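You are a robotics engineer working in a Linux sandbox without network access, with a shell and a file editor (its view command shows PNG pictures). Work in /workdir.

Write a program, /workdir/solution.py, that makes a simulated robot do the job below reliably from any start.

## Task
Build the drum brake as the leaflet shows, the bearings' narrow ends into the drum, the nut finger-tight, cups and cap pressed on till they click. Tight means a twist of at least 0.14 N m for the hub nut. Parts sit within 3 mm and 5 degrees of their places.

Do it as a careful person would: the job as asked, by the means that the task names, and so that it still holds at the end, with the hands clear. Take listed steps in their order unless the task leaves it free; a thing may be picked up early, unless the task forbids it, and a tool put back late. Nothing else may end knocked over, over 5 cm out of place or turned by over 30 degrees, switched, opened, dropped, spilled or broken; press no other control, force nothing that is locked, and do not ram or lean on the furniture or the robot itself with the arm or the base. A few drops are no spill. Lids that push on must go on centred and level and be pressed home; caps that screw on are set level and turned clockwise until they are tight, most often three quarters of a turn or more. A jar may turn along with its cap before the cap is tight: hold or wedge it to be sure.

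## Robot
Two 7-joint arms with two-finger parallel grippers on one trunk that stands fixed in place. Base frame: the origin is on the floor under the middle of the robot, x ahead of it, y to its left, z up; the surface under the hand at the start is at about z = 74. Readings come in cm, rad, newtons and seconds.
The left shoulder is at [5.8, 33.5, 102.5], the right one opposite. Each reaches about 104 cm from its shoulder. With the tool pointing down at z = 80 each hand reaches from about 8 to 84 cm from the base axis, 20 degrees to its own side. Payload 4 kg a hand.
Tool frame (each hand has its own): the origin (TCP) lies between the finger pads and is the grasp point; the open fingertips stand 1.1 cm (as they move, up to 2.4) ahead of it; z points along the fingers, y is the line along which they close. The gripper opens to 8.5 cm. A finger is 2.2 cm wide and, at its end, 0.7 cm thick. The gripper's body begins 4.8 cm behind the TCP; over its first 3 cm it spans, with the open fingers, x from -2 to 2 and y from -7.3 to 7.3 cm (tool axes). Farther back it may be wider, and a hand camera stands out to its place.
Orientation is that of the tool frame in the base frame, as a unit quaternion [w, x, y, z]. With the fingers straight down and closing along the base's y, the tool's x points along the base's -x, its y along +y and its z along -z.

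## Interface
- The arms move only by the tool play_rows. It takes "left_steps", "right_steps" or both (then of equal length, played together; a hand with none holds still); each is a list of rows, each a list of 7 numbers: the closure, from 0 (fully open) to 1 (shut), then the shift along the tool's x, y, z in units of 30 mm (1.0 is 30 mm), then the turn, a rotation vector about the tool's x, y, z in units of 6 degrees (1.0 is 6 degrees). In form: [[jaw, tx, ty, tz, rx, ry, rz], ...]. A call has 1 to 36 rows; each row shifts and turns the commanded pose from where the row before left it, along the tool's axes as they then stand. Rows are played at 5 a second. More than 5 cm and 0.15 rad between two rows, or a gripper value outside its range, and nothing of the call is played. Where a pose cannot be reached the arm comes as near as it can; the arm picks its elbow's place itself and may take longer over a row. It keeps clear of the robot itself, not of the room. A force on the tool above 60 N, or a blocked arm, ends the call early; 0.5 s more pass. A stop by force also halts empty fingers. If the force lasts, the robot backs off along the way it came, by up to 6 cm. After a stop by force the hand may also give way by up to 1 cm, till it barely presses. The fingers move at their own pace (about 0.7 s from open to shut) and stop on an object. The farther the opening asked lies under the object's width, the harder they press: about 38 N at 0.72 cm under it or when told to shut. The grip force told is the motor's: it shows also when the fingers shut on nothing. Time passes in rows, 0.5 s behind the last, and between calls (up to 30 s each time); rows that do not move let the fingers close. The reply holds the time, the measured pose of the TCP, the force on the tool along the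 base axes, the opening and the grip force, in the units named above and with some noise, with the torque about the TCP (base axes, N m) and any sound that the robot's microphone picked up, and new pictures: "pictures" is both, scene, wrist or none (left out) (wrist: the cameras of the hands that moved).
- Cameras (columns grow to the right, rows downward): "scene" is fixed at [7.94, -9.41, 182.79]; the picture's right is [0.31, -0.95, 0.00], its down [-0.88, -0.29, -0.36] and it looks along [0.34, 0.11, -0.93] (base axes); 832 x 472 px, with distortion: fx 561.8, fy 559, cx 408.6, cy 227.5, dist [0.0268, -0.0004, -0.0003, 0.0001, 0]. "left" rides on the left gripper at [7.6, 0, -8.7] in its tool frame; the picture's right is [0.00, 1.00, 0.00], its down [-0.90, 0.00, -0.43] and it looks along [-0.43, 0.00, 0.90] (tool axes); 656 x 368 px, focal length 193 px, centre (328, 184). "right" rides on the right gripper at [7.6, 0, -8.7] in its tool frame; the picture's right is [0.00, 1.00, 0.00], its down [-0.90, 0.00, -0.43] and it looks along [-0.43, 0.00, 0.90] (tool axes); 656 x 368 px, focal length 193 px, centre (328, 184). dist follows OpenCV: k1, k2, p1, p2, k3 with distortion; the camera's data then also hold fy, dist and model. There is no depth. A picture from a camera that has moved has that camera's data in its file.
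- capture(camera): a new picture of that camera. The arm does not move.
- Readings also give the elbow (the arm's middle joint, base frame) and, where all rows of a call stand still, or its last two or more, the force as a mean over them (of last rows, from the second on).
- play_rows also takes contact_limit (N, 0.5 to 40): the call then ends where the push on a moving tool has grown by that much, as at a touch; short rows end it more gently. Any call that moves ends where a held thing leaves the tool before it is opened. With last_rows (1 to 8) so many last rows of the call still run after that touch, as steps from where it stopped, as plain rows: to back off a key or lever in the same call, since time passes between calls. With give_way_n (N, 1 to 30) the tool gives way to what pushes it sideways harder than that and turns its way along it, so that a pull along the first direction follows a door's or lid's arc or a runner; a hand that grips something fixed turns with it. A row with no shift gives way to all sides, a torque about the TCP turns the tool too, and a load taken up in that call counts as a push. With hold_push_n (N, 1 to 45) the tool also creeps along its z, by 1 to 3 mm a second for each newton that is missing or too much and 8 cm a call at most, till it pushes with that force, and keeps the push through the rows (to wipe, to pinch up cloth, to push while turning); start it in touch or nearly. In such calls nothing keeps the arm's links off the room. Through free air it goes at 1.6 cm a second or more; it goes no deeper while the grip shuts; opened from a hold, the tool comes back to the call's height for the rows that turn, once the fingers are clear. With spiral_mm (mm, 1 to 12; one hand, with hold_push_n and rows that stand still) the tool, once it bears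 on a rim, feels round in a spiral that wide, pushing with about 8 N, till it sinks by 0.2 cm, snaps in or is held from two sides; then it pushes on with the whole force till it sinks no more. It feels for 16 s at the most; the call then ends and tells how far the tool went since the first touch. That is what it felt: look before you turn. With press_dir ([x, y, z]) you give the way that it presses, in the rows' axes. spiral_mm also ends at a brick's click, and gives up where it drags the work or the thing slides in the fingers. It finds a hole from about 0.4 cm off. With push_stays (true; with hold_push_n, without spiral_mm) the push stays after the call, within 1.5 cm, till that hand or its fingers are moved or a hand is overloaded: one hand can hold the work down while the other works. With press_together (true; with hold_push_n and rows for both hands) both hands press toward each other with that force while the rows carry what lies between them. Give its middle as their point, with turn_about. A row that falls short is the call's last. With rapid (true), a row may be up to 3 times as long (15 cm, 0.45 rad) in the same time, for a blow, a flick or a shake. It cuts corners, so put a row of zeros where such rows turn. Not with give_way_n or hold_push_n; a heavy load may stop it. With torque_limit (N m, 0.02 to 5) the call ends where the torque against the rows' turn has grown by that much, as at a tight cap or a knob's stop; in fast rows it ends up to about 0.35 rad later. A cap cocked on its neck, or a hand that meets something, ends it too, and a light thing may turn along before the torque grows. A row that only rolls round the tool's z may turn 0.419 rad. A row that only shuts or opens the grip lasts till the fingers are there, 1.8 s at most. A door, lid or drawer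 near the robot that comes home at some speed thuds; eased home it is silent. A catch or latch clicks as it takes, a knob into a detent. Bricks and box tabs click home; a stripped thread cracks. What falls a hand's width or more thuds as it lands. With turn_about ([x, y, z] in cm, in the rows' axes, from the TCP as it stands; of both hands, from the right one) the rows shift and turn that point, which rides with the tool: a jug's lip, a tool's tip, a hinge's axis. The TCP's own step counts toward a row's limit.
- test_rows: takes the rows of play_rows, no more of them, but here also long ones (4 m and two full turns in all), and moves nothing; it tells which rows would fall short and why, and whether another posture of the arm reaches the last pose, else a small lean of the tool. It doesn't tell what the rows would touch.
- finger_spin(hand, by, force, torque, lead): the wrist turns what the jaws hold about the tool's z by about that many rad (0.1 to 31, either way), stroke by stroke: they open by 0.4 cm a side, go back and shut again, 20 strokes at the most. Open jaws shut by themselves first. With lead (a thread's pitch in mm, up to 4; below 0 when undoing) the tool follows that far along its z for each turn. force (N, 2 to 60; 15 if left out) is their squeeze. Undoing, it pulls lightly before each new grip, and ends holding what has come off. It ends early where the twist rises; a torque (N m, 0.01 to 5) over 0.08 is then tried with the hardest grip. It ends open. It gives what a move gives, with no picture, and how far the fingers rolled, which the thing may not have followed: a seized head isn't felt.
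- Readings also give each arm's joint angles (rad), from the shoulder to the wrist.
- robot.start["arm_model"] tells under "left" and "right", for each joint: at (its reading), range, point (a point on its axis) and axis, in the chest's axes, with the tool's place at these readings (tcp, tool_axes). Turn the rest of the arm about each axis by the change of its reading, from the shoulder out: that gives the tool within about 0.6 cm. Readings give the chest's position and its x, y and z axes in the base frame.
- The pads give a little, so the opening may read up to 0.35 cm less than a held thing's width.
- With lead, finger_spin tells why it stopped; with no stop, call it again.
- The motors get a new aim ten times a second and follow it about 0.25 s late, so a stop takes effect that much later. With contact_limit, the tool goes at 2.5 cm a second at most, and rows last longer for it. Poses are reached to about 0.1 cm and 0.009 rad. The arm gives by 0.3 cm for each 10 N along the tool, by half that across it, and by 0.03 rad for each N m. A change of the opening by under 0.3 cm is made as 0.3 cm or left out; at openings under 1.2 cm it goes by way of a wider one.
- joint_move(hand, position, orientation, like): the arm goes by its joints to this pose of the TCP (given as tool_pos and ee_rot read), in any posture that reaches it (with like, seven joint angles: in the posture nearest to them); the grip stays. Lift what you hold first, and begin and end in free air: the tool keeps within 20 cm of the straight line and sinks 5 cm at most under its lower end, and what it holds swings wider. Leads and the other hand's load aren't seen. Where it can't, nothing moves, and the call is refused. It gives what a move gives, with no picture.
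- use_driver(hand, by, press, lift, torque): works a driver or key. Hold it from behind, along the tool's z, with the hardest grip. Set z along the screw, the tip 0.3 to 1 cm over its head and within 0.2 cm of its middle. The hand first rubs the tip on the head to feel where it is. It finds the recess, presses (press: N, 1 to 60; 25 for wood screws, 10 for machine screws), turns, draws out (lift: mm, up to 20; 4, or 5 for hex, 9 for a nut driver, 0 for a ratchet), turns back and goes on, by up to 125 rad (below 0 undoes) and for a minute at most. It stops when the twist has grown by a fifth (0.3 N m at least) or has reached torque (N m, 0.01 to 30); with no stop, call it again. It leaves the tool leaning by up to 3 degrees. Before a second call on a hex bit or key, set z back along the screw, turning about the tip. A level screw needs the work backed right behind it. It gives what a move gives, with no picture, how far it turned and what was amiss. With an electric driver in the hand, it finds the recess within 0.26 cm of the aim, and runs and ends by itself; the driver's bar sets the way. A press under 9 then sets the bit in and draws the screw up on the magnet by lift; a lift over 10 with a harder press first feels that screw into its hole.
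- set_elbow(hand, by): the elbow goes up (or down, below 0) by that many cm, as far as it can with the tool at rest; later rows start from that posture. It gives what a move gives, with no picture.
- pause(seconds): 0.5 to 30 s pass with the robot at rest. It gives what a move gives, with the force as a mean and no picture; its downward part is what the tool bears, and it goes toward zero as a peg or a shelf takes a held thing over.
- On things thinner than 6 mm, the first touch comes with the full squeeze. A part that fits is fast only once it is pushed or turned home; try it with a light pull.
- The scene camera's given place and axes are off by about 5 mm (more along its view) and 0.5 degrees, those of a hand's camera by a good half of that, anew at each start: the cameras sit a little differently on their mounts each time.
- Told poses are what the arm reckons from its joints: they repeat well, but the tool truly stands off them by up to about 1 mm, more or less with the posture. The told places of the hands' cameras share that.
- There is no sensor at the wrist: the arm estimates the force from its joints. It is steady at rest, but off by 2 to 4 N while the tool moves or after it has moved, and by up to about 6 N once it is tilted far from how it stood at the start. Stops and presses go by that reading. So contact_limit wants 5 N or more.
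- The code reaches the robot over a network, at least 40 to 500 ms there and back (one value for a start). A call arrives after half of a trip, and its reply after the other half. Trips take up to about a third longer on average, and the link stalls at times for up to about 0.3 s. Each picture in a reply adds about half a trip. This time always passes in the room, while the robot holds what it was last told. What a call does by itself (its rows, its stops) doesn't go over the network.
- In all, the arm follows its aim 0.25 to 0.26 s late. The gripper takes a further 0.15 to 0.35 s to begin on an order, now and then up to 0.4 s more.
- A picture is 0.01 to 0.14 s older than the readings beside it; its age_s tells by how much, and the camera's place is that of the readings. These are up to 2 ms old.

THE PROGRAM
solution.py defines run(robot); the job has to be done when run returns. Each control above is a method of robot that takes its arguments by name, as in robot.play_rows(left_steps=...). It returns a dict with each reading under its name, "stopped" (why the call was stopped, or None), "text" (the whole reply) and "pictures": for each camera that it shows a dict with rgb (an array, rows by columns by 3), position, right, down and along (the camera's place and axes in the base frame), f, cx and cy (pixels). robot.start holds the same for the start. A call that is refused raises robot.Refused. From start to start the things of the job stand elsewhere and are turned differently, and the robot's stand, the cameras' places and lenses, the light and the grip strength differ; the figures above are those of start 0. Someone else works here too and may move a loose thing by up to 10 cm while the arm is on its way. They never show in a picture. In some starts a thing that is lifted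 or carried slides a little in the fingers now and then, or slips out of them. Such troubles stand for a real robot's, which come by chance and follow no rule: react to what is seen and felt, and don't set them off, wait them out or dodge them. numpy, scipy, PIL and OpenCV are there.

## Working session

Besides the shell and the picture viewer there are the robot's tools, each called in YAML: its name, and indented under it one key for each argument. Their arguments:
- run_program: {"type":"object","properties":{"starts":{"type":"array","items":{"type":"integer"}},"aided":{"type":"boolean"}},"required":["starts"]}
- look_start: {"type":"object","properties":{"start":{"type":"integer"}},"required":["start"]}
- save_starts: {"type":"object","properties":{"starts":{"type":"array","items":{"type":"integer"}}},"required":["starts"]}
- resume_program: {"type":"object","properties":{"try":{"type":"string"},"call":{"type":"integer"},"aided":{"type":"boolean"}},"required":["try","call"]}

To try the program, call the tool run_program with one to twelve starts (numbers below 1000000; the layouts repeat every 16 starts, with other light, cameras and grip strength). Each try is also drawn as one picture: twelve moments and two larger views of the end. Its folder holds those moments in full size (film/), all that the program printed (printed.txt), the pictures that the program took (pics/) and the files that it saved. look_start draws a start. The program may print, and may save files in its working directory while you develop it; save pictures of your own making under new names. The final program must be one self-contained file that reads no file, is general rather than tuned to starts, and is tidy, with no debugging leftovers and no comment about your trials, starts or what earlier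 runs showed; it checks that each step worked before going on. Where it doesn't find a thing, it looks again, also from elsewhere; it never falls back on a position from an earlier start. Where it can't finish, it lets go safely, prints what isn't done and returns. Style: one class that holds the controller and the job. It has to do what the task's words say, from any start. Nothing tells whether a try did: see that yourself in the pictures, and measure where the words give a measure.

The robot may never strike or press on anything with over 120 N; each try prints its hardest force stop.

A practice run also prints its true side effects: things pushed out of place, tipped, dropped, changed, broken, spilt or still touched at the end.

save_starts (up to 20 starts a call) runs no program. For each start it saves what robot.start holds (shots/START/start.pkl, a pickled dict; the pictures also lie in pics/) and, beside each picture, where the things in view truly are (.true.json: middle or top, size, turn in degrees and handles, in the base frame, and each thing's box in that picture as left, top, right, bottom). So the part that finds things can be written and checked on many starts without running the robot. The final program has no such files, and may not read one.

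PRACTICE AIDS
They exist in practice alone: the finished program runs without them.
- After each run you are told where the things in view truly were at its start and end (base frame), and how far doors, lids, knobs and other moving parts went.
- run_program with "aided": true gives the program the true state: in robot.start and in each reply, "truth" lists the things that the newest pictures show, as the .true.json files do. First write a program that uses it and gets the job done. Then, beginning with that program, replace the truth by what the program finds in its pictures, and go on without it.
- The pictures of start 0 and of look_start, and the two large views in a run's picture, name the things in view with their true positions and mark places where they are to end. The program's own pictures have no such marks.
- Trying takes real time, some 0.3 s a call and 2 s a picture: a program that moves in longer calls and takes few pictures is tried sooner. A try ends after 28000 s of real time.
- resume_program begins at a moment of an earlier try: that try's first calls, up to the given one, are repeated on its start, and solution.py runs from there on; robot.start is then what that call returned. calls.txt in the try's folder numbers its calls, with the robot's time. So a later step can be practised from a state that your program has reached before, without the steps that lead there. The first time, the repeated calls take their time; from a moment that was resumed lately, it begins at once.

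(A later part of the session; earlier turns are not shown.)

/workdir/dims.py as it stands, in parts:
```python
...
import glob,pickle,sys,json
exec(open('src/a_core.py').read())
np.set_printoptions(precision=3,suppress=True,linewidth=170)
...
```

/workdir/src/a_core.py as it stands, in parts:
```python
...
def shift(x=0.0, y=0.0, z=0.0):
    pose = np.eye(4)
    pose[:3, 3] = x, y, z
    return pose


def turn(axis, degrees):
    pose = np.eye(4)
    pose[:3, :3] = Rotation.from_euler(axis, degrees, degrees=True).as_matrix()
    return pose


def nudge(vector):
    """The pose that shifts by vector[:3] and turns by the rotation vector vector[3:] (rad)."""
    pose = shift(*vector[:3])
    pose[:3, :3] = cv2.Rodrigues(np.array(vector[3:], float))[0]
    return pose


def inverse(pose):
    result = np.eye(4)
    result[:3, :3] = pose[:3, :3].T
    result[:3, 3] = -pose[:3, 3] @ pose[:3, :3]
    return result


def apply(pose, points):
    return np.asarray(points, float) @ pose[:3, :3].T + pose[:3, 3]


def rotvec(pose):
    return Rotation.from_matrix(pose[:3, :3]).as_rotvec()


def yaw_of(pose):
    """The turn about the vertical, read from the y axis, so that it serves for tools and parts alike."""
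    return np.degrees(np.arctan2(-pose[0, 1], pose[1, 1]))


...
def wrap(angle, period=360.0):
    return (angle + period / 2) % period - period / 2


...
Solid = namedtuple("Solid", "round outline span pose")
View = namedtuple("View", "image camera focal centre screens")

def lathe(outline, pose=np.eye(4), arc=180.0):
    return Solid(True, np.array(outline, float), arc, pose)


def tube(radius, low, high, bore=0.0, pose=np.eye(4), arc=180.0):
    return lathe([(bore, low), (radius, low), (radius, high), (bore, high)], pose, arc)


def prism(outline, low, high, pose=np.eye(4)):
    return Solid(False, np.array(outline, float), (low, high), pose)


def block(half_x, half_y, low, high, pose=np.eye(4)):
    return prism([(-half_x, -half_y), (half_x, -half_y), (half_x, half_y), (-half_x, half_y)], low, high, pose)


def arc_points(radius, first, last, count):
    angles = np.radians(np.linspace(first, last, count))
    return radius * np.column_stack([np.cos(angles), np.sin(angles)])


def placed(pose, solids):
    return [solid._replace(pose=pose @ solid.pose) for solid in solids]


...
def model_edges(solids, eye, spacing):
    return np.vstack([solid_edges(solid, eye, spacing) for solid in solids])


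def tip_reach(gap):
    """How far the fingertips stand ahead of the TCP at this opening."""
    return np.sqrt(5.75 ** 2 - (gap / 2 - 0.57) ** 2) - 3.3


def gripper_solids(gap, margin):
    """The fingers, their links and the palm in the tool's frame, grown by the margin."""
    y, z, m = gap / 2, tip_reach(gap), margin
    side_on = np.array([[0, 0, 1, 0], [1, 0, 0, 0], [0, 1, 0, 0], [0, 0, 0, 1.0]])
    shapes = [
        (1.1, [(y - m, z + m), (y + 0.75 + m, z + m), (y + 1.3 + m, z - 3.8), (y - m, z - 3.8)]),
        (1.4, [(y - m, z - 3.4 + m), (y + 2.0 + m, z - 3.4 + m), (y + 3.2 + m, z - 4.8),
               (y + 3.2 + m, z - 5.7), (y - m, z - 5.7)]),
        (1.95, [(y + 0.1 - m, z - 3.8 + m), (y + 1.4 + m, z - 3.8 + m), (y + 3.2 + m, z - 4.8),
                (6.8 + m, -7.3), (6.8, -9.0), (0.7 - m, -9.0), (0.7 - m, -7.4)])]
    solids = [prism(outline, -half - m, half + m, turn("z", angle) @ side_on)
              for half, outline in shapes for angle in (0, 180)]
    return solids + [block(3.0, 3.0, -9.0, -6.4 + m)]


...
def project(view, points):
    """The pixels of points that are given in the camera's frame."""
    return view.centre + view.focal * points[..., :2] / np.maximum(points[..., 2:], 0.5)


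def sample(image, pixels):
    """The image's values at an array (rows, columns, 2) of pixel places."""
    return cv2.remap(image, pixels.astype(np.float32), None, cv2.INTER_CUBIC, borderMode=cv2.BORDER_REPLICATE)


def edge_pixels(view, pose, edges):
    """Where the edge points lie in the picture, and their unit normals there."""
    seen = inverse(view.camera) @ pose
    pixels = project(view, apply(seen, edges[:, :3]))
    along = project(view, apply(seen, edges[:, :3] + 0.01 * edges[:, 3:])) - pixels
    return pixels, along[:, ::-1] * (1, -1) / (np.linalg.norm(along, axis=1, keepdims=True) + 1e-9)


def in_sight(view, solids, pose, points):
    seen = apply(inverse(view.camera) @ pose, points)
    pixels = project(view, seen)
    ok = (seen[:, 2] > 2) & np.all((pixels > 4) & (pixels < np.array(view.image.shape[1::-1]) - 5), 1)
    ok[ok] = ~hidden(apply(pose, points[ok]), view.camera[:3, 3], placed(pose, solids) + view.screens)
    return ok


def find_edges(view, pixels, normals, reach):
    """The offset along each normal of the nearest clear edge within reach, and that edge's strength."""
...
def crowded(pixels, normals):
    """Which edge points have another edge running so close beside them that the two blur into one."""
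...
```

View /workdir/v/a.png

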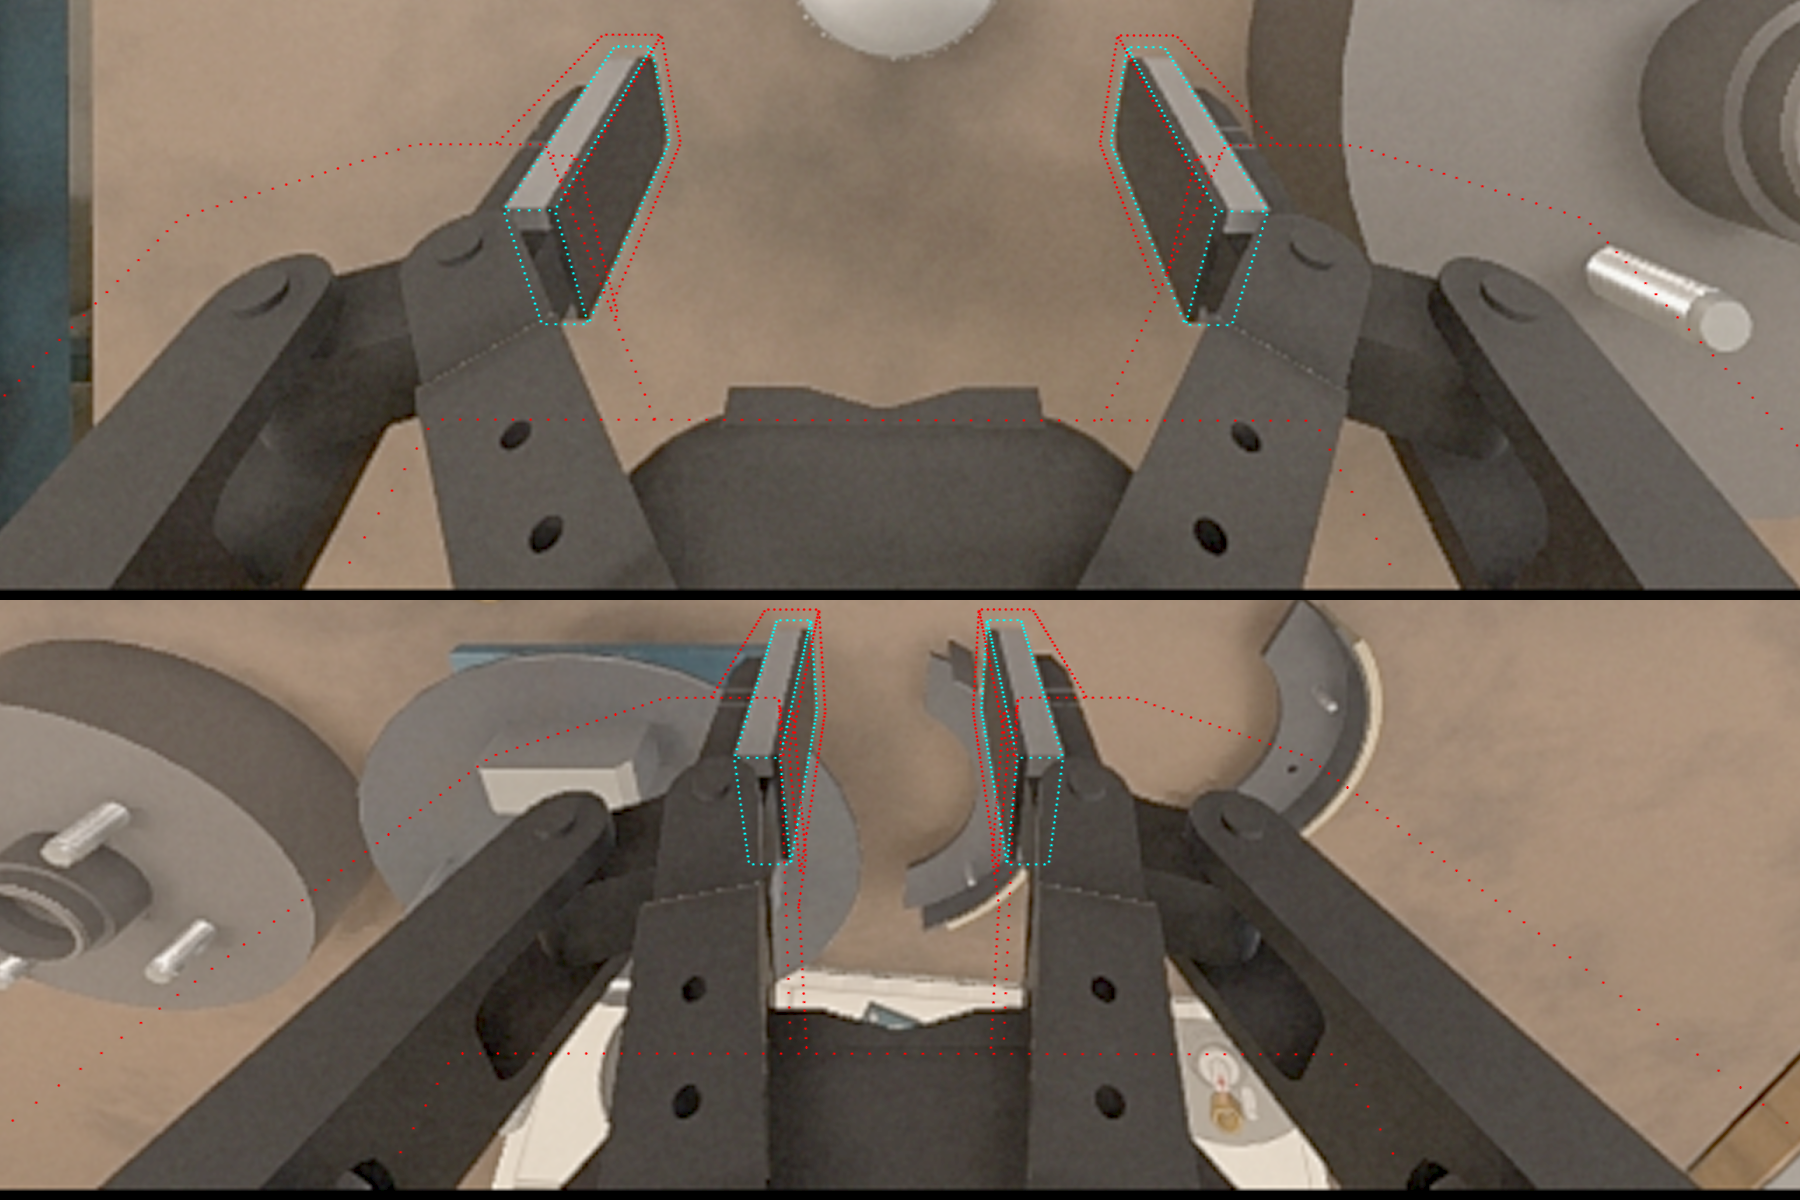

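```bash
cd /workdir; df -h . | tail -1
python3 - <<'E'
s=open('src/a_core.py').read()
s=s.replace('View = namedtuple("View", "image camera focal centre screens")','# A picture with its edge directions (grain), the camera\'s pose and the solids that stand in its sight.\nView = namedtuple("View", "image grain tool camera focal centre screens")')
s=s.replace("""(y + 2.0 + m, z - 3.4 + m), (y + 3.2 + m, z - 4.8),
               (y + 3.2 + m, z - 5.7), (y - m, z - 5.7)]),""","""(y + 1.3 + m, z - 3.4 + m), (y + 3.2 + m, z - 4.6),
               (6.8 + m, -7.3), (6.8, -9.0), (y - m, z - 5.7)]),""").replace("""(y + 1.4 + m, z - 3.8 + m), (y + 3.2 + m, z - 4.8),
                (6.8 + m, -7.3), (6.8, -9.0), (0.7 - m, -9.0), (0.7 - m, -7.4)])]""","""(y + 1.4 + m, z - 3.8 + m), (y + 1.4 + m, z - 5.0),
                (2.0 + m, -8.2), (0.7 - m, -7.4)])]""").replace("[block(3.0, 3.0, -9.0, -6.4 + m)]","[block(3.0, 1.5, -9.0, -6.3 + m), tube(3.8, -12.0, -7.0 + m)]")
s+='''

def grain_of(image):
    """For each pixel, the direction of its edge as a doubled angle, with a length from 0 (flat) to 1."""
    gx, gy = (cv2.Scharr(image, cv2.CV_32F, k, 1 - k) / 32 for k in (1, 0))
    xx, yy, xy = (gx * gx).sum(2), (gy * gy).sum(2), (gx * gy).sum(2)
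    return np.dstack([xx - yy, 2 * xy]) / (xx + yy + 30)[..., None]


def visible_edges(view, solids, pose, pixels_apart=2.0):
    eye = apply(inverse(pose), view.camera[:3, 3])
    edges = model_edges(solids, eye, pixels_apart * np.linalg.norm(eye) / view.focal)
    return edges[in_sight(view, solids, pose, edges[:, :3])]


def agreement(view, pixels, normals):
    """How well the picture's edges run along the model's, for each row of pixel places."""
    doubled = np.column_stack([normals[:, 0] ** 2 - normals[:, 1] ** 2, 2 * normals[:, 0] * normals[:, 1]])
    return (sample(view.grain, pixels) * doubled).sum(2).sum(1) / (len(normals) + 10)


def support(view, solids, pose):
    """How well the picture bears out the model at this pose: about 0 by chance, 1 at best."""
    edges = visible_edges(view, solids, pose)
    if len(edges) == 0:
        return 0.0
    pixels, normals = edge_pixels(view, pose, edges)
    return float(agreement(view, pixels[None], normals)[0])


def sweep(view, solids, poses, radius, step):
    """Tries the poses at level shifts up to the radius; gives the best support and its pose."""
    line = step * np.arange(-int(radius / step), int(radius / step) + 1)
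    shifts = np.array([(x, y, 0) for x in line for y in line if np.hypot(x, y) <= radius])
    best = 0.0, poses[0]
    for pose in poses:
        edges = visible_edges(view, solids, pose)
        edges = edges[::1 + len(edges) // 400]
        if len(edges):
            points = apply(inverse(view.camera), apply(pose, edges[:, :3]) + shifts[:, None])
            scores = agreement(view, project(view, points), edge_pixels(view, pose, edges)[1])
            if scores.max() > best[0]:
                best = float(scores.max()), shift(*shifts[scores.argmax()]) @ pose
    return best


def fit(sights, spread, reaches=(3.0, 2.0, 1.5, 1.5)):
    """Finds the parameters, expected within their spread of zero, that lay the models' edges on the pictures'.

    Each sight is a view, a model and a function that gives the model's pose from the parameters.
    """
    values = np.zeros(len(spread))
    prior = 1 / np.square(spread)
    for reach in reaches:
        slopes, offsets, weights = [], [], []
        for view, solids, pose_of in sights:
            pose = pose_of(values)
            edges = visible_edges(view, solids, pose)
            if len(edges) == 0:
                continue
            pixels, normals = edge_pixels(view, pose, edges)
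            offset, strength = find_edges(view, pixels, normals, reach)
            moved = [project(view, apply(inverse(view.camera) @ pose_of(values + step), edges[:, :3]))
                     for step in 1e-5 * np.eye(len(values))]
            slopes.append(((moved - pixels) * normals).sum(2).T / 1e-5)
            offsets.append(offset)
            weights.append(strength ** 2 / (strength ** 2 + 64) * np.where(crowded(pixels, normals), 0.1, 1))
        if not slopes:
            break
        slopes, offsets, weights = np.vstack(slopes), np.concatenate(offsets), np.concatenate(weights)
        change = np.zeros(len(values))
        for scale in np.geomspace(1.5 * reach, 0.7, 6):
            trust = weights / (1 + ((offsets - slopes @ change) / scale) ** 2) ** 2
            change = np.linalg.solve(slopes.T @ (slopes * trust[:, None]) + np.diag(prior),
                                     slopes.T @ (trust * offsets) - prior * values)
        values = values + change
    return values


def refine(views, solids, pose, spread, reaches=(3.0, 2.0, 1.5, 1.5)):
    """The model's pose in the views; spread holds the expected shifts (cm) and turns (degrees) in its frame."""
    spread = np.maximum([*spread[:3], *np.radians(spread[3:])], 1e-5)
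    return pose @ nudge(fit([(view, solids, lambda v: pose @ nudge(v)) for view in views], spread, reaches))
'''
open('src/a_core.py','w').write(s)
E
cat > src/b_parts.py <<'E'


# ---------------------------------------------------------------- the brake and its parts

ALONG_X = np.array([[0, 0, 1, 0], [1, 0, 0, 0], [0, 1, 0, 0], [0, 0, 0, 1.0]])
ALONG_Y = turn("x", 90)
DOWN = turn("y", 180)

# The plate's frame has its origin in the middle of its top face and x toward the cylinder's socket.
PLATE_HEIGHT = 5.0
SPINDLE_TOP = 9.2
PIN_Y, PIN_TOP = 7.0, 3.45
PEG_X, PEG_Y, PEG_TOP = 4.05, 5.67, 2.8
SOCKET_X = 6.41
WEB_TOP = 1.65
DRUM_SEAT = 0.3

PLATE = [
    tube(10.2, -0.3, 0),
    lathe([(0, 0), (1.79, 0), (1.79, 1.2), (1.24, 1.2), (1.24, 2.75), (0.845, 3.5), (0.845, 7.2), (0.795, 7.22),
           (0.795, 8.98), (0.62, SPINDLE_TOP), (0, SPINDLE_TOP)]),
    prism([(-2.66, 0), (2.66, 0), (2.66, 2.13), (2.27, 2.55), (-2.27, 2.55), (-2.66, 2.13)], -7.36, -5.34, ALONG_X),
    *(tube(0.15, 0, PIN_TOP, pose=shift(0, side * PIN_Y)) for side in (-1, 1)),
    *(block(0.155, 2.0, 0, 0.5, shift(SOCKET_X + side * 1.355)) for side in (-1, 1)),
    *(block(1.2, 0.155, 0, 0.5, shift(SOCKET_X, side * 1.855)) for side in (-1, 1))]

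CYLINDER = [
    block(0.9, 1.5, 0, 0.6),
    lathe([(0, -2.66), (0.64, -2.66), (1.06, -2.16), (1.06, -1.77), (1.135, -1.77), (1.135, 1.77), (1.06, 1.77),
           (1.06, 2.16), (0.64, 2.66), (0, 2.66)], shift(z=1.71) @ ALONG_Y),
    tube(0.37, 2.6, 3.11),
    tube(0.17, 3.11, 3.55)]

SHOE = placed(shift(0, -PIN_Y) @ turn("z", 90), [
    tube(8.46, 0, 3.0, 8.2, arc=63.9),
    tube(8.85, 0.1, 2.9, 8.46, arc=56.0),
    prism(np.vstack([arc_points(8.2, -70.6, 70.6, 25), arc_points(5.58, 60.8, -60.8, 19)]), 1.35, WEB_TOP),
    tube(0.24, WEB_TOP - 0.02, WEB_TOP, pose=shift(PIN_Y)),
    *(tube(0.2, WEB_TOP, PEG_TOP, pose=shift(PEG_Y, side * PEG_X)) for side in (-1, 1))])

EYES = [solid for side in (-1, 1) for solid in (
    tube(0.685, 0.15, 0.53, 0.305, shift(0, side * PEG_Y)), block(0.27, 0.65, 0.15, 0.53, shift(0, side * 4.37)))]
STRUT = EYES + [block(0.39, 3.73, 0.1, 1.07), tube(0.72, -0.24, 0.24, pose=shift(z=0.81) @ ALONG_Y)]
RETURN_SPRING = EYES + [tube(0.56, -3.75, 3.75, pose=shift(z=0.6) @ ALONG_Y)]

DRUM = [
    lathe([(9.1, 0), (9.63, 0), (9.63, 4.29), (2.79, 4.29), (2.79, 5.84), (2.35, 5.84), (2.35, 6.67), (2.11, 6.67),
           (2.05, 5.29), (1.5, 5.28), (1.32, 5.28), (1.32, 2.0)]),
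    *(lathe([(0, 4.29), (0.57, 4.29), (0.57, 6.31), (0.51, 6.46), (0, 6.46)], turn("z", angle) @ shift(5.2))
      for angle in (45, 135, 225, 315))]

SPRING = [tube(0.63, 0, 1.02, 0.43)]
CUP = [tube(0.905, 0, 0.76, 0.21)]
LARGE_BEARING = [lathe([(1.284, 0), (2.2, 0), (1.89, 1.34), (1.284, 1.34)])]
SMALL_BEARING = [lathe([(0.876, 0), (1.52, 0), (1.89, 1.13), (0.876, 1.13)])]
WASHER = [tube(1.81, 0, 0.28, 0.856)]
NUT = [prism(arc_points(1.395, 0, 300, 6), 0, 1.29), tube(0.81, 1.27, 1.29)]
CAP = [lathe([(0, 0), (2.75, 0), (2.75, 3.39), (2.6, 3.645), (0, 3.8)])]

# period: the turn after which the part looks the same (0 if round). grip: the point midway between the
# fingertips, in the part's frame. across: the tool's yaw in that frame. width: what the fingers then span.
Kind = namedtuple("Kind", "solids period grip across width")
KINDS = {
    "wheel cylinder": Kind(CYLINDER, 180, (0, 0, 0.9), 0, 5.3),
    "shoe": Kind(SHOE, 360, (0, 1.5, 1.85), 0, 0.72),
    "hold-down spring": Kind(SPRING, 0, (0, 0, 0.25), 0, 1.3),
    "spring cup": Kind(CUP, 0, (0, 0, 0.15), 0, 1.8),
    "strut": Kind(STRUT, 180, (0, 3.3, 0.3), 90, 0.8),
    "return spring": Kind(RETURN_SPRING, 180, (0, 3.6, 0.25), 90, 1.15),
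    "large bearing": Kind(LARGE_BEARING, 0, (0, 0, 0.15), 0, 4.45),
    "drum": Kind(DRUM, 90, (0, 0, 4.5), 0, 5.6),
    "small bearing": Kind(SMALL_BEARING, 0, (0, 0, 0.5), 0, 3.9),
    "washer": Kind(WASHER, 0, (0, 0, -0.1), 0, 3.5),
    "nut": Kind(NUT, 60, (0, 0, 0.3), 0, 2.4),
    "cap": Kind(CAP, 0, (0, 0, 1.6), 0, 5.5),
}


def pad_solids(gap):
    """The two finger pads in the tool's frame."""
    tip = tip_reach(gap)
    outline = [(-1.1, tip - 3.75), (1.1, tip - 3.75), (1.1, tip - 0.2), (0.9, tip), (-0.9, tip), (-1.1, tip - 0.2)]
    return [prism(outline, gap / 2, gap / 2 + 0.72, turn("z", angle) @ ALONG_Y) for angle in (0, 180)]


def grasp_of(kind):
    """The tool's pose in the frame of the part that it holds."""
    return shift(*kind.grip) @ shift(z=tip_reach(kind.width)) @ turn("z", kind.across) @ DOWN


def upright(x, y, z, yaw):
    """The pose of a tool that points down. At yaw 0 its camera is on the robot's side."""
    return shift(x, y, z) @ turn("z", yaw) @ DOWN
E
cat > ex3.py <<'E'

import pickle
np.set_printoptions(precision=3,suppress=True,linewidth=170)
SIDE={'left':1,'right':-1}
TN={'wheel cylinder':'wheel cylinder','shoe':'lined shoe','hold-down spring':'hold-down spring','spring cup':'spring cup','strut':'adjuster strut','return spring':'return spring','large bearing':'large bearing','drum':'hub drum','small bearing':'small bearing','washer':'thrust washer','nut':'hub nut','cap':'grease cap'}
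def six(T): return np.r_[T[:3,3],np.degrees(rotvec(T))]
STD=('time_s','left_','right_','chest','left joints','right joints')
class B:
    def __init__(s,robot):
        s.robot=robot;s.state=dict(robot.start);s.aim={h:s.pose(h) for h in SIDE};s.n={h:1 for h in SIDE};s.gap={h:8.5 for h in SIDE};s.mount={};s.log=[];s.built=[];s.held=None
        for h in SIDE:
            c=robot.start['pictures'][h];T=shift(*c['position']);T[:3,:3]=Rotation.from_matrix(np.array([c['right'],c['down'],c['along']]).T).as_matrix()
            s.mount[h]=inverse(s.pose(h))@T
        s.truth=robot.start['truth'];s.truth0=s.truth
    def pose(s,h):
        q=s.state[h+'_ee_rot'];T=shift(*s.state[h+'_tool_pos']);T[:3,:3]=Rotation.from_quat([*q[1:],q[0]]).as_matrix();return T
    def take(s,h,r,reset=False):
        s.state.update(r)
        ex=[l for l in r['text'].split('\n') if not l.startswith(STD)]
        if r['stopped'] or ex: print('   >>',r['stopped'],ex,[k for k in r if not k.startswith(STD) and k not in('stopped','text','truth','pictures')])
        if r['stopped'] or reset: s.aim[h]=s.pose(h);s.n[h]=1
        return r
    def move(s,h,*ways,step=4.5,free=True,still=0,**k):
        rows=[];a=s.aim[h];j=float(np.clip(1-s.gap[h]/8.5,0,1))
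        for w in ways:
            st=step
            if isinstance(w,tuple): w,st=w
            d=w[:3,3]-a[:3,3];rv=rotvec(inverse(a)@w);n=int(max(1,np.ceil(np.linalg.norm(d)/st),np.ceil(np.linalg.norm(rv)/.145)))
            for i in range(n): rows.append([j,*map(float,(a@nudge([0,0,0,*rv*i/n]))[:3,:3].T@d/n/3),*map(float,np.degrees(rv)/n/6)])
            a=w
        rows+=[[j,0,0,0,0,0,0]]*still;s.aim[h]=a
        for i in range(0,len(rows),36):
            r=s.take(h,s.robot.play_rows(**{h+'_steps':rows[i:i+36]},**k),'hold_push_n' in k)
            if r['stopped']: return r
        if free:
            e=inverse(s.aim[h])@s.pose(h);v=np.r_[e[:3,3],rotvec(e)]
            if np.linalg.norm(v[:3])>.25 or np.linalg.norm(v[3:])>.02: print('   off aim',six(e));s.n[h]=0
            if ways: s.aim[h]=s.aim[h]@nudge(v/(s.n[h]+1));s.n[h]=min(s.n[h]+1,3)
        return r
    def grip(s,h,g):
        s.gap[h]=g;s.move(h,still=1,free=False);s.move(h,still=1,free=False);return s.state[h+'_finger_gap']
    def look(s,h,label,screens=()):
        r=s.move(h,still=1,free=False,pictures='wrist');c=r['pictures'][h];T=s.pose(h);s.truth=r['truth']
        im=cv2.GaussianBlur(c['rgb'].astype(np.float32),(0,0),.5)
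        s.log.append(dict(label=label,hand=h,tool=T,mount=s.mount[h],gap=s.state[h+'_finger_gap'],truth=r['truth'],pos=c['position']));pickle.dump(s.log,open('log.pkl','wb'))
        return View(im,grain_of(im),T,T@s.mount[h],c['f'],np.array([c['cx']-.5,c['cy']-.5]),placed(T,gripper_solids(s.state[h+'_finger_gap'],.08))+list(screens))
    def st(s,h,t):
        print('  ',t,'F',s.state[h+'_wrist_force'],'M',s.state[h+'_moment'],'gap',s.state[h+'_finger_gap'],s.state[h+'_grip_force'],'part-seat',six(inverse(s.seat)@s.pose(h)@s.held) if s.held is not None else '','t',s.state['time_s'])
    def tru(s,name,near,T=None):
        L=[t for t in (T or s.truth) if t['name']==TN[name]]
        if not L: return None,None
        t=min(L,key=lambda t:np.linalg.norm(np.array(t['centre'][:2])-near[:2]))
        P=shift(*t['centre'][:2],t['foot_top_z'][0])@turn('z',t['yaw']+(-90 if name=='shoe' else 90 if name!='nut' else 90))
        if name=='shoe': P=P@shift(0,1.21)
        return P,t
    def travel(s,h,goal,top):
        a=s.aim[h];y0=wrap(yaw_of(a)-100*SIDE[h]);y1=wrap(yaw_of(goal)-100*SIDE[h]);z=max(top,a[2,3],goal[2,3])
        W=[upright(*(a[:2,3]*(1-u)+goal[:2,3]*u),z,y0*(1-u)+y1*u+100*SIDE[h]) for u in(0,.5,1)]
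        s.move(h,*W,goal)
    def calibrate(s,h,plate):
        V=[]
        for yaw,z in((0,13),(60,18),(120,13),(180,13),(90,13)):
            s.travel(h,plate@upright(0,0,z,yaw*SIDE[h]),0);V.append(s.look(h,'cal'))
        m=s.mount[h];pads=pad_solids(8.51)
        sc,P=max((sweep(V[0]._replace(screens=[]),pads,[shift(z=z)@V[0].tool for z in np.arange(-.9,1,.15)],1.0,.06),),key=lambda t:t[0])
        m=inverse(P)@V[0].camera
        V=[v._replace(camera=v.tool@m) for v in V]
        sc2,plate=sweep(V[0],PLATE,[plate@turn('z',a) for a in range(-20,21,2)],1,.1)
        sights=[]
        for i,v in enumerate(V):
            sights.append((v,PLATE,lambda x,v=v,i=i:v.camera@inverse(v.camera@nudge(x[:6]))@shift(*x[10+3*i:13+3*i])@plate@nudge([*x[6:9],0,0,x[9]])))
            sights.append((v._replace(screens=[]),pads,lambda x,v=v:v.camera@inverse(v.camera@nudge(x[:6]))@v.tool))
        x=fit(sights,[.3]*3+[.01]*3+[.5,.5,.5,.05]+[.03]*3*len(V),(4,3,2,1.5,1.5))
        s.mount[h]=m@nudge(x[:6]);plate=plate@nudge([*x[6:9],0,0,x[9]])
        print('cal',h,sc,sc2,six(s.mount[h]),six(plate),x[10:]);return plate
    def pick(s,h,name,near,yaw=None):
        k=KINDS[name];print('PICK',name,h);P,_=s.tru(name,np.array(near),s.truth0)
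        s.gap[h]=min(8.5,k.width+1.6)
        for it in range(3):
            if yaw is not None: P=P@turn('z',-wrap(yaw_of(P)-yaw)+(wrap(yaw_of(P)-yaw,k.period) if k.period else 0))
            G=P@grasp_of(k)
            s.travel(h,shift(z=4)@G,94);v=s.look(h,'pre '+name);P2,_=s.tru(name,P[:3,3])
            if np.linalg.norm(P2[:3,3]-P[:3,3])<.3: break
            P=P2
        Q=refine([v],k.solids,P,(.2,.2,0.03,0,0,2 if k.period else 0));print('   seen-truth',six(inverse(P)@Q),'sup',support(v,k.solids,Q))
        G=Q@grasp_of(k);s.move(h,shift(z=3)@G,shift(z=1)@G,(G,.3),contact_limit=10)
        v2=s.look(h,'down '+name);Q2=refine([v2],k.solids,Q,(.2,.2,0.03,0,0,2 if k.period else 0));print('   down-seen',six(inverse(Q)@Q2),'sup',support(v2,k.solids,Q2))
        g=s.grip(h,max(0,k.width-1));s.seat=Q;s.held=inverse(s.pose(h))@Q2;s.st(h,'gripped')
        s.move(h,(shift(z=1.5)@s.aim[h],.5));v3=s.look(h,'lifted '+name)
        Q3=refine([v3],k.solids,v3.tool@s.held,(.2,.2,0.03,1,1,2 if k.period else 0));print('   lifted change',six(inverse(v3.tool@s.held)@Q3),'sup',support(v3,k.solids,Q3),s.tru(name,Q3[:3,3])[1]);s.held=inverse(v3.tool)@Q3;s.st(h,'lifted')
    def hover(s,h,name,seat,entry,err=(0,0)):
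        k=KINDS[name];pl=s.plate[h];s.seat=pl@seat
        goal=lambda z:shift(z=z)@s.seat@inverse(s.held)
        up=entry-seat[2,3]+.6
        s.travel(h,goal(up),goal(SPINDLE_TOP+1.5-seat[2,3])[2,3]);s.move(h,goal(up))
        v=s.look(h,'hover '+name)
        Q=refine([v._replace(screens=v.screens+placed(pl,PLATE+s.built))],k.solids,v.tool@s.held,(.2,.2,0.03,1,1,2 if k.period else 0));print('   hover change',six(inverse(v.tool@s.held)@Q),'sup',support(v,k.solids,Q),s.tru(name,Q[:3,3])[1]);s.held=inverse(v.tool)@Q
        v=v._replace(screens=v.screens+placed(Q,k.solids)+placed(pl,s.built))
        if name!='drum':
            p2=refine([v],PLATE,pl,(.06,.06,.04,0,0,.1));print('   plate change',six(inverse(pl)@p2),'sup',support(v,PLATE,p2));s.seat=p2@seat
        s.goal=lambda z:shift(*err,z)@s.seat@inverse(s.held)
        s.move(h,s.goal(up-.2));s.st(h,'aligned');return up-.6
    def place(s,h,name,seat,entry,stop=-.25,err=(0,0),spiral=True):
        k=KINDS[name];e=s.hover(h,name,seat,entry,err)
        r=s.move(h,(s.goal(e-.4),.1),(s.goal(min(e-.45,stop+.6)),.3),(s.goal(stop),.1),contact_limit=7,free=False);s.st(h,'lowered')
        z=(inverse(s.seat)@s.pose(h)@s.held)[2,3]
        if z>max(stop,0)+.25 and spiral:
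            s.look(h,'stuck '+name);print('   truth',s.tru(name,s.seat[:3,3])[1])
            s.move(h,still=5,free=False,hold_push_n=8,spiral_mm=3);s.st(h,'spiral')
        s.look(h,'in '+name);print('   truth',s.tru(name,s.seat[:3,3])[1])
    def release(s,h,name,seat):
        k=KINDS[name];s.grip(h,k.width+.7);s.held=None;s.st(h,'open')
        s.move(h,(shift(z=1)@s.aim[h],.5),shift(z=3)@s.aim[h]);s.check(h,name,seat)
    def check(s,h,name,seat):
        k=KINDS[name];pl=s.plate[h]
        v=s.look(h,'after '+name,placed(pl,PLATE+s.built));Q=refine([v],k.solids,pl@seat,(.1,.1,.3,2,2,3 if k.period else 0))
        print('   RESULT',six(inverse(pl@seat)@Q),'sup',support(v,k.solids,Q),'seat',(pl@seat)[:3,3],s.tru(name,Q[:3,3])[1])
    def add(s,name,seat): s.built+=placed(seat,KINDS[name].solids)
    def park(s,h): s.gap[h]=8.5;s.travel(h,upright(36,38*SIDE[h],102,45*SIDE[h]),96)
    def do(s,h,name,near,seat,entry,yaw=None,**k):
        s.pick(h,name,near,yaw);s.place(h,name,seat,entry,**k);s.release(h,name,seat);s.add(name,seat);s.move(h,shift(z=93-s.aim[h][2,3])@s.aim[h])
E
cat > ex3b.py <<'E'
def run(robot):
    s=B(robot);s.plate={};L,R='left','right'
    s.park(R);s.plate[L]=s.calibrate(L,shift(54,3,79));s.park(L);s.plate[R]=s.calibrate(R,s.plate[L])
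    s.do(R,'wheel cylinder',(0,0),shift(SOCKET_X)@turn('z',180),.5,yaw=-160);s.park(R)
    s.do(L,'shoe',(54,18),shift(0,PIN_Y),3.0)
    s.do(L,'shoe',(52,31),shift(0,-PIN_Y)@turn('z',180),3.0)
    s.do(L,'hold-down spring',(40,8),shift(0,-PIN_Y,WEB_TOP)@turn('z',90),PIN_TOP,yaw=0)
    s.do(L,'hold-down spring',(34,7),shift(0,PIN_Y,WEB_TOP)@turn('z',90),PIN_TOP,yaw=60)
    for near,sd in(((43,-2),-1),((40,-15),1)):
        seat=shift(0,sd*PIN_Y,WEB_TOP+1.05)@turn('z',90)
        s.pick(L,'spring cup',near,10);s.place(L,'spring cup',seat,PIN_TOP)
        for f in(15,30):
            s.move(L,still=8,free=False,hold_push_n=f);s.st(L,f'push {f}')
        s.move(L,shift(z=.8)@s.aim[L],free=False);s.st(L,'eased')
        s.release(L,'spring cup',seat);s.add('spring cup',seat)
    s.do(L,'strut',(0,0),shift(PEG_X,0,WEB_TOP-.1),PEG_TOP,yaw=0)
    s.do(L,'return spring',(0,0),shift(-PEG_X,0,WEB_TOP-.1),PEG_TOP,yaw=0,stop=.45);s.park(L)
    s.do(R,'large bearing',(0,0),shift(z=1.2),SPINDLE_TOP,yaw=-20)
    s.do(R,'drum',(0,0),shift(z=DRUM_SEAT),SPINDLE_TOP,yaw=0)
    s.do(R,'small bearing',(0,0),shift(z=5.7),SPINDLE_TOP,yaw=0,spiral=False)
    s.do(R,'washer',(0,0),shift(z=6.9),SPINDLE_TOP,yaw=-27,spiral=False)
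    seat=shift(z=7.2);s.pick(R,'nut',(0,0),0);s.place(R,'nut',seat,SPINDLE_TOP,spiral=False)
    for i in range(4):
        r=s.take(R,robot.finger_spin(hand=R,by=31,force=15,torque=.3,lead=1.5),True);s.st(R,'spun');s.look(R,'spun');print(s.tru('nut',np.zeros(3))[1])
        if r['stopped'] or 'twist' in r['text']: break
    s.release(R,'nut',seat)
    seat=shift(z=6.15);s.pick(R,'cap',(0,0),-90);s.place(R,'cap',seat@turn('z',-90),SPINDLE_TOP,spiral=False)
    for f in(15,30,45):
        s.move(R,still=8,free=False,hold_push_n=f);s.st(R,f'push {f}')
    s.release(R,'cap',seat);s.park(R)
E
cat src/a_core.py src/b_parts.py ex3.py ex3b.py > solution.py; python3 -c "import solution"
```

```text
/dev/vda        252G  1.6G   80G   2% /
```

run_program:
  starts: [0]
  aided: true

```text
start 0: the program ran to its end; ended at 729 s after 332 calls; force stops 0; side effects: none; picture: runs/004_start0/film.png
truly, at the start (base frame, cm): wheel cylinder middle [39.5, -9.4, 75.8], turned -76.0 degrees; lined shoe middle [54.0, 18.6, 75.5], turned 86.0 degrees; hold-down spring middle [39.8, 8.1, 74.5], turned -81.0 degrees; lined shoe middle [51.7, 31.3, 75.5], turned 73.0 degrees; hold-down spring middle [34.3, 6.8, 74.5], turned -65.0 degrees; adjuster strut middle [32.0, 27.8, 74.8], turned -109.0 degrees; return spring middle [39.4, 19.0, 74.6], turned -86.0 degrees; large bearing middle [33.4, -22.0, 74.7], turned -86.0 degrees; hub drum middle [55.9, -21.2, 77.3], turned -87.0 degrees; small bearing middle [40.6, -24.5, 74.6], turned -88.0 degrees; thrust washer middle [41.4, -38.0, 75.3], turned -117.0 degrees; spring cup middle [43.0, -2.0, 74.4], turned -60.0 degrees; spring cup middle [39.9, -15.6, 74.4], turned -88.0 degrees; hub nut middle [34.8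, -32.0, 74.6], turned -75.0 degrees; grease cap middle [52.3, -41.2, 75.9], turned -101.0 degrees; washer rest middle [41.4, -38.0, 74.6], turned -117.0 degrees
truly, at the end (base frame, cm): wheel cylinder middle [60.4, 3.0, 80.8], turned -92.0 degrees; lined shoe middle [55.7, 20.2, 75.5], turned 105.0 degrees; hold-down spring middle [54.1, -3.9, 81.3], turned 13.0 degrees; lined shoe middle [54.0, -2.9, 80.5], turned -90.0 degrees; hold-down spring middle [54.0, 9.9, 79.6], turned -33.0 degrees; adjuster strut middle [58.1, 3.0, 80.9], turned -92.0 degrees; return spring middle [49.9, 3.0, 80.7], turned -89.0 degrees; large bearing middle [54.0, 3.0, 82.1], turned -75.0 degrees; hub drum middle [56.0, -21.6, 77.3], turned -87.0 degrees; spring cup middle [54.0, -4.0, 82.4], turned 23.0 degrees; spring cup middle [54.0, 10.0, 82.4], turned -22.0 degrees; grease cap middle [54.1, 2.9, 86.7], turned -102.0 degrees; washer rest middle [41.4, -38.0, 74.6], turned -117.0 degrees
9], 'size': [2.4, 2.8, 1.3], 'yaw': -90.0, 'tilt': 0, 'foot_top_z': [86.3, 87.6]}
   open F [0.6, -0.8, 1.3] M [-0.03, 0.14, -0.09] gap 3.12 0.1 part-seat  t 685.9
   RESULT [-0.004  0.006  0.133 -0.479  0.459 -0.836] sup 0.8045096412554711 seat [53.93   3.025 86.115] {'name': 'hub nut', 'centre': [54.0, 3.0, 86.9], 'size': [2.4, 2.8, 1.3], 'yaw': -90.0, 'tilt': 0, 'foot_top_z': [86.3, 87.6]}
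PICK cap right
   seen-truth [-0.131 -0.05  -0.008  0.     0.     0.   ] sup 0.5478679762288632
   down-seen [ 0.036  0.013 -0.026 -0.     0.     0.   ] sup 0.6774623431472414
   gripped F [-0.6, -1.4, 2.0] M [0.18, -0.09, 0.12] gap 5.39 30.6 part-seat [ 0.036  0.013 -0.026 -0.     0.     0.   ] t 698.0
   lifted change [-0.027 -0.098  0.015 -0.276  0.172 -0.   ] sup 0.6969542930590359 {'name': 'grease cap', 'centre': [52.2, -41.1, 77.4], 'size': [5.5, 5.5, 3.8], 'yaw': -101.0, 'tilt': 0, 'foot_top_z': [75.5, 79.3]}
   lifted F [0.1, -0.4, -0.7] M [0.03, 0.12, 0.02] gap 5.39 30.8 part-seat [-0.011 -0.136  1.459 -0.438  0.172  0.162] t 700.1
   hover change [-0.015 -0.006  0.013 -0.03   0.073 -0.   ] sup 0.682584979734243 {'name': 'grease cap', 'centre': [54.0, 3.0, 90.6], 'size': [5.5, 5.5, 3.8], 'yaw': -101.0, 'tilt': 0, 'foot_top_z': [88.7, 92.5]}
   plate change [-0.    -0.009 -0.    -0.     0.     0.   ] sup 0.5465472892313148
   aligned F [0.1, -0.4, -1.1] M [-0.13, 0.03, 0.04] gap 5.39 30.3 part-seat [ 0.03   0.05   3.41   0.017 -0.243 -0.093] t 706.6
   lowered F [-0.3, -1.6, 0.9] M [0.01, -0.07, 0.09] gap 5.39 30.2 part-seat [ 0.055  0.035 -0.28   0.099 -0.162 -0.093] t 711.6
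   truth {'name': 'grease cap', 'centre': [54.0, 2.9, 86.7], 'size': [5.5, 5.5, 3.8], 'yaw': -101.0, 'tilt': 0, 'foot_top_z': [84.8, 88.6]}
   push 15 F [-3.8, -5.0, 14.5] M [0.02, 0.07, 0.1] gap 5.39 30.3 part-seat [-0.005  0.096 -0.319  0.261 -0.001 -0.092] t 714.7
   push 30 F [-3.4, -2.1, 19.8] M [-0.13, 0.03, 0.04] gap 5.37 36.0 part-seat [-0.271  0.242 -2.519  0.669  0.565 -0.089] t 717.6
   push 45 F [-9.1, -8.3, 44.7] M [0.04, 0.28, 0.07] gap 5.43 37.6 part-seat [-0.346  0.338 -3.348  1.237  0.806 -0.086] t 719.8
   open F [-0.9, -1.1, 2.2] M [0.07, -0.08, -0.03] gap 6.27 0.1 part-seat  t 722.4
   off aim [-0.381 -0.219  3.061  1.294 -0.814 -0.006]
   RESULT [ 0.064 -0.098 -0.317  0.329  0.055 -0.   ] sup 0.7748321677964057 seat [53.93   3.025 85.065] {'name': 'grease cap', 'centre': [54.1, 2.9, 86.7], 'size': [5.5, 5.5, 3.8], 'yaw': -102.0, 'tilt': 0, 'foot_top_z': [84.8, 88.6]}
```

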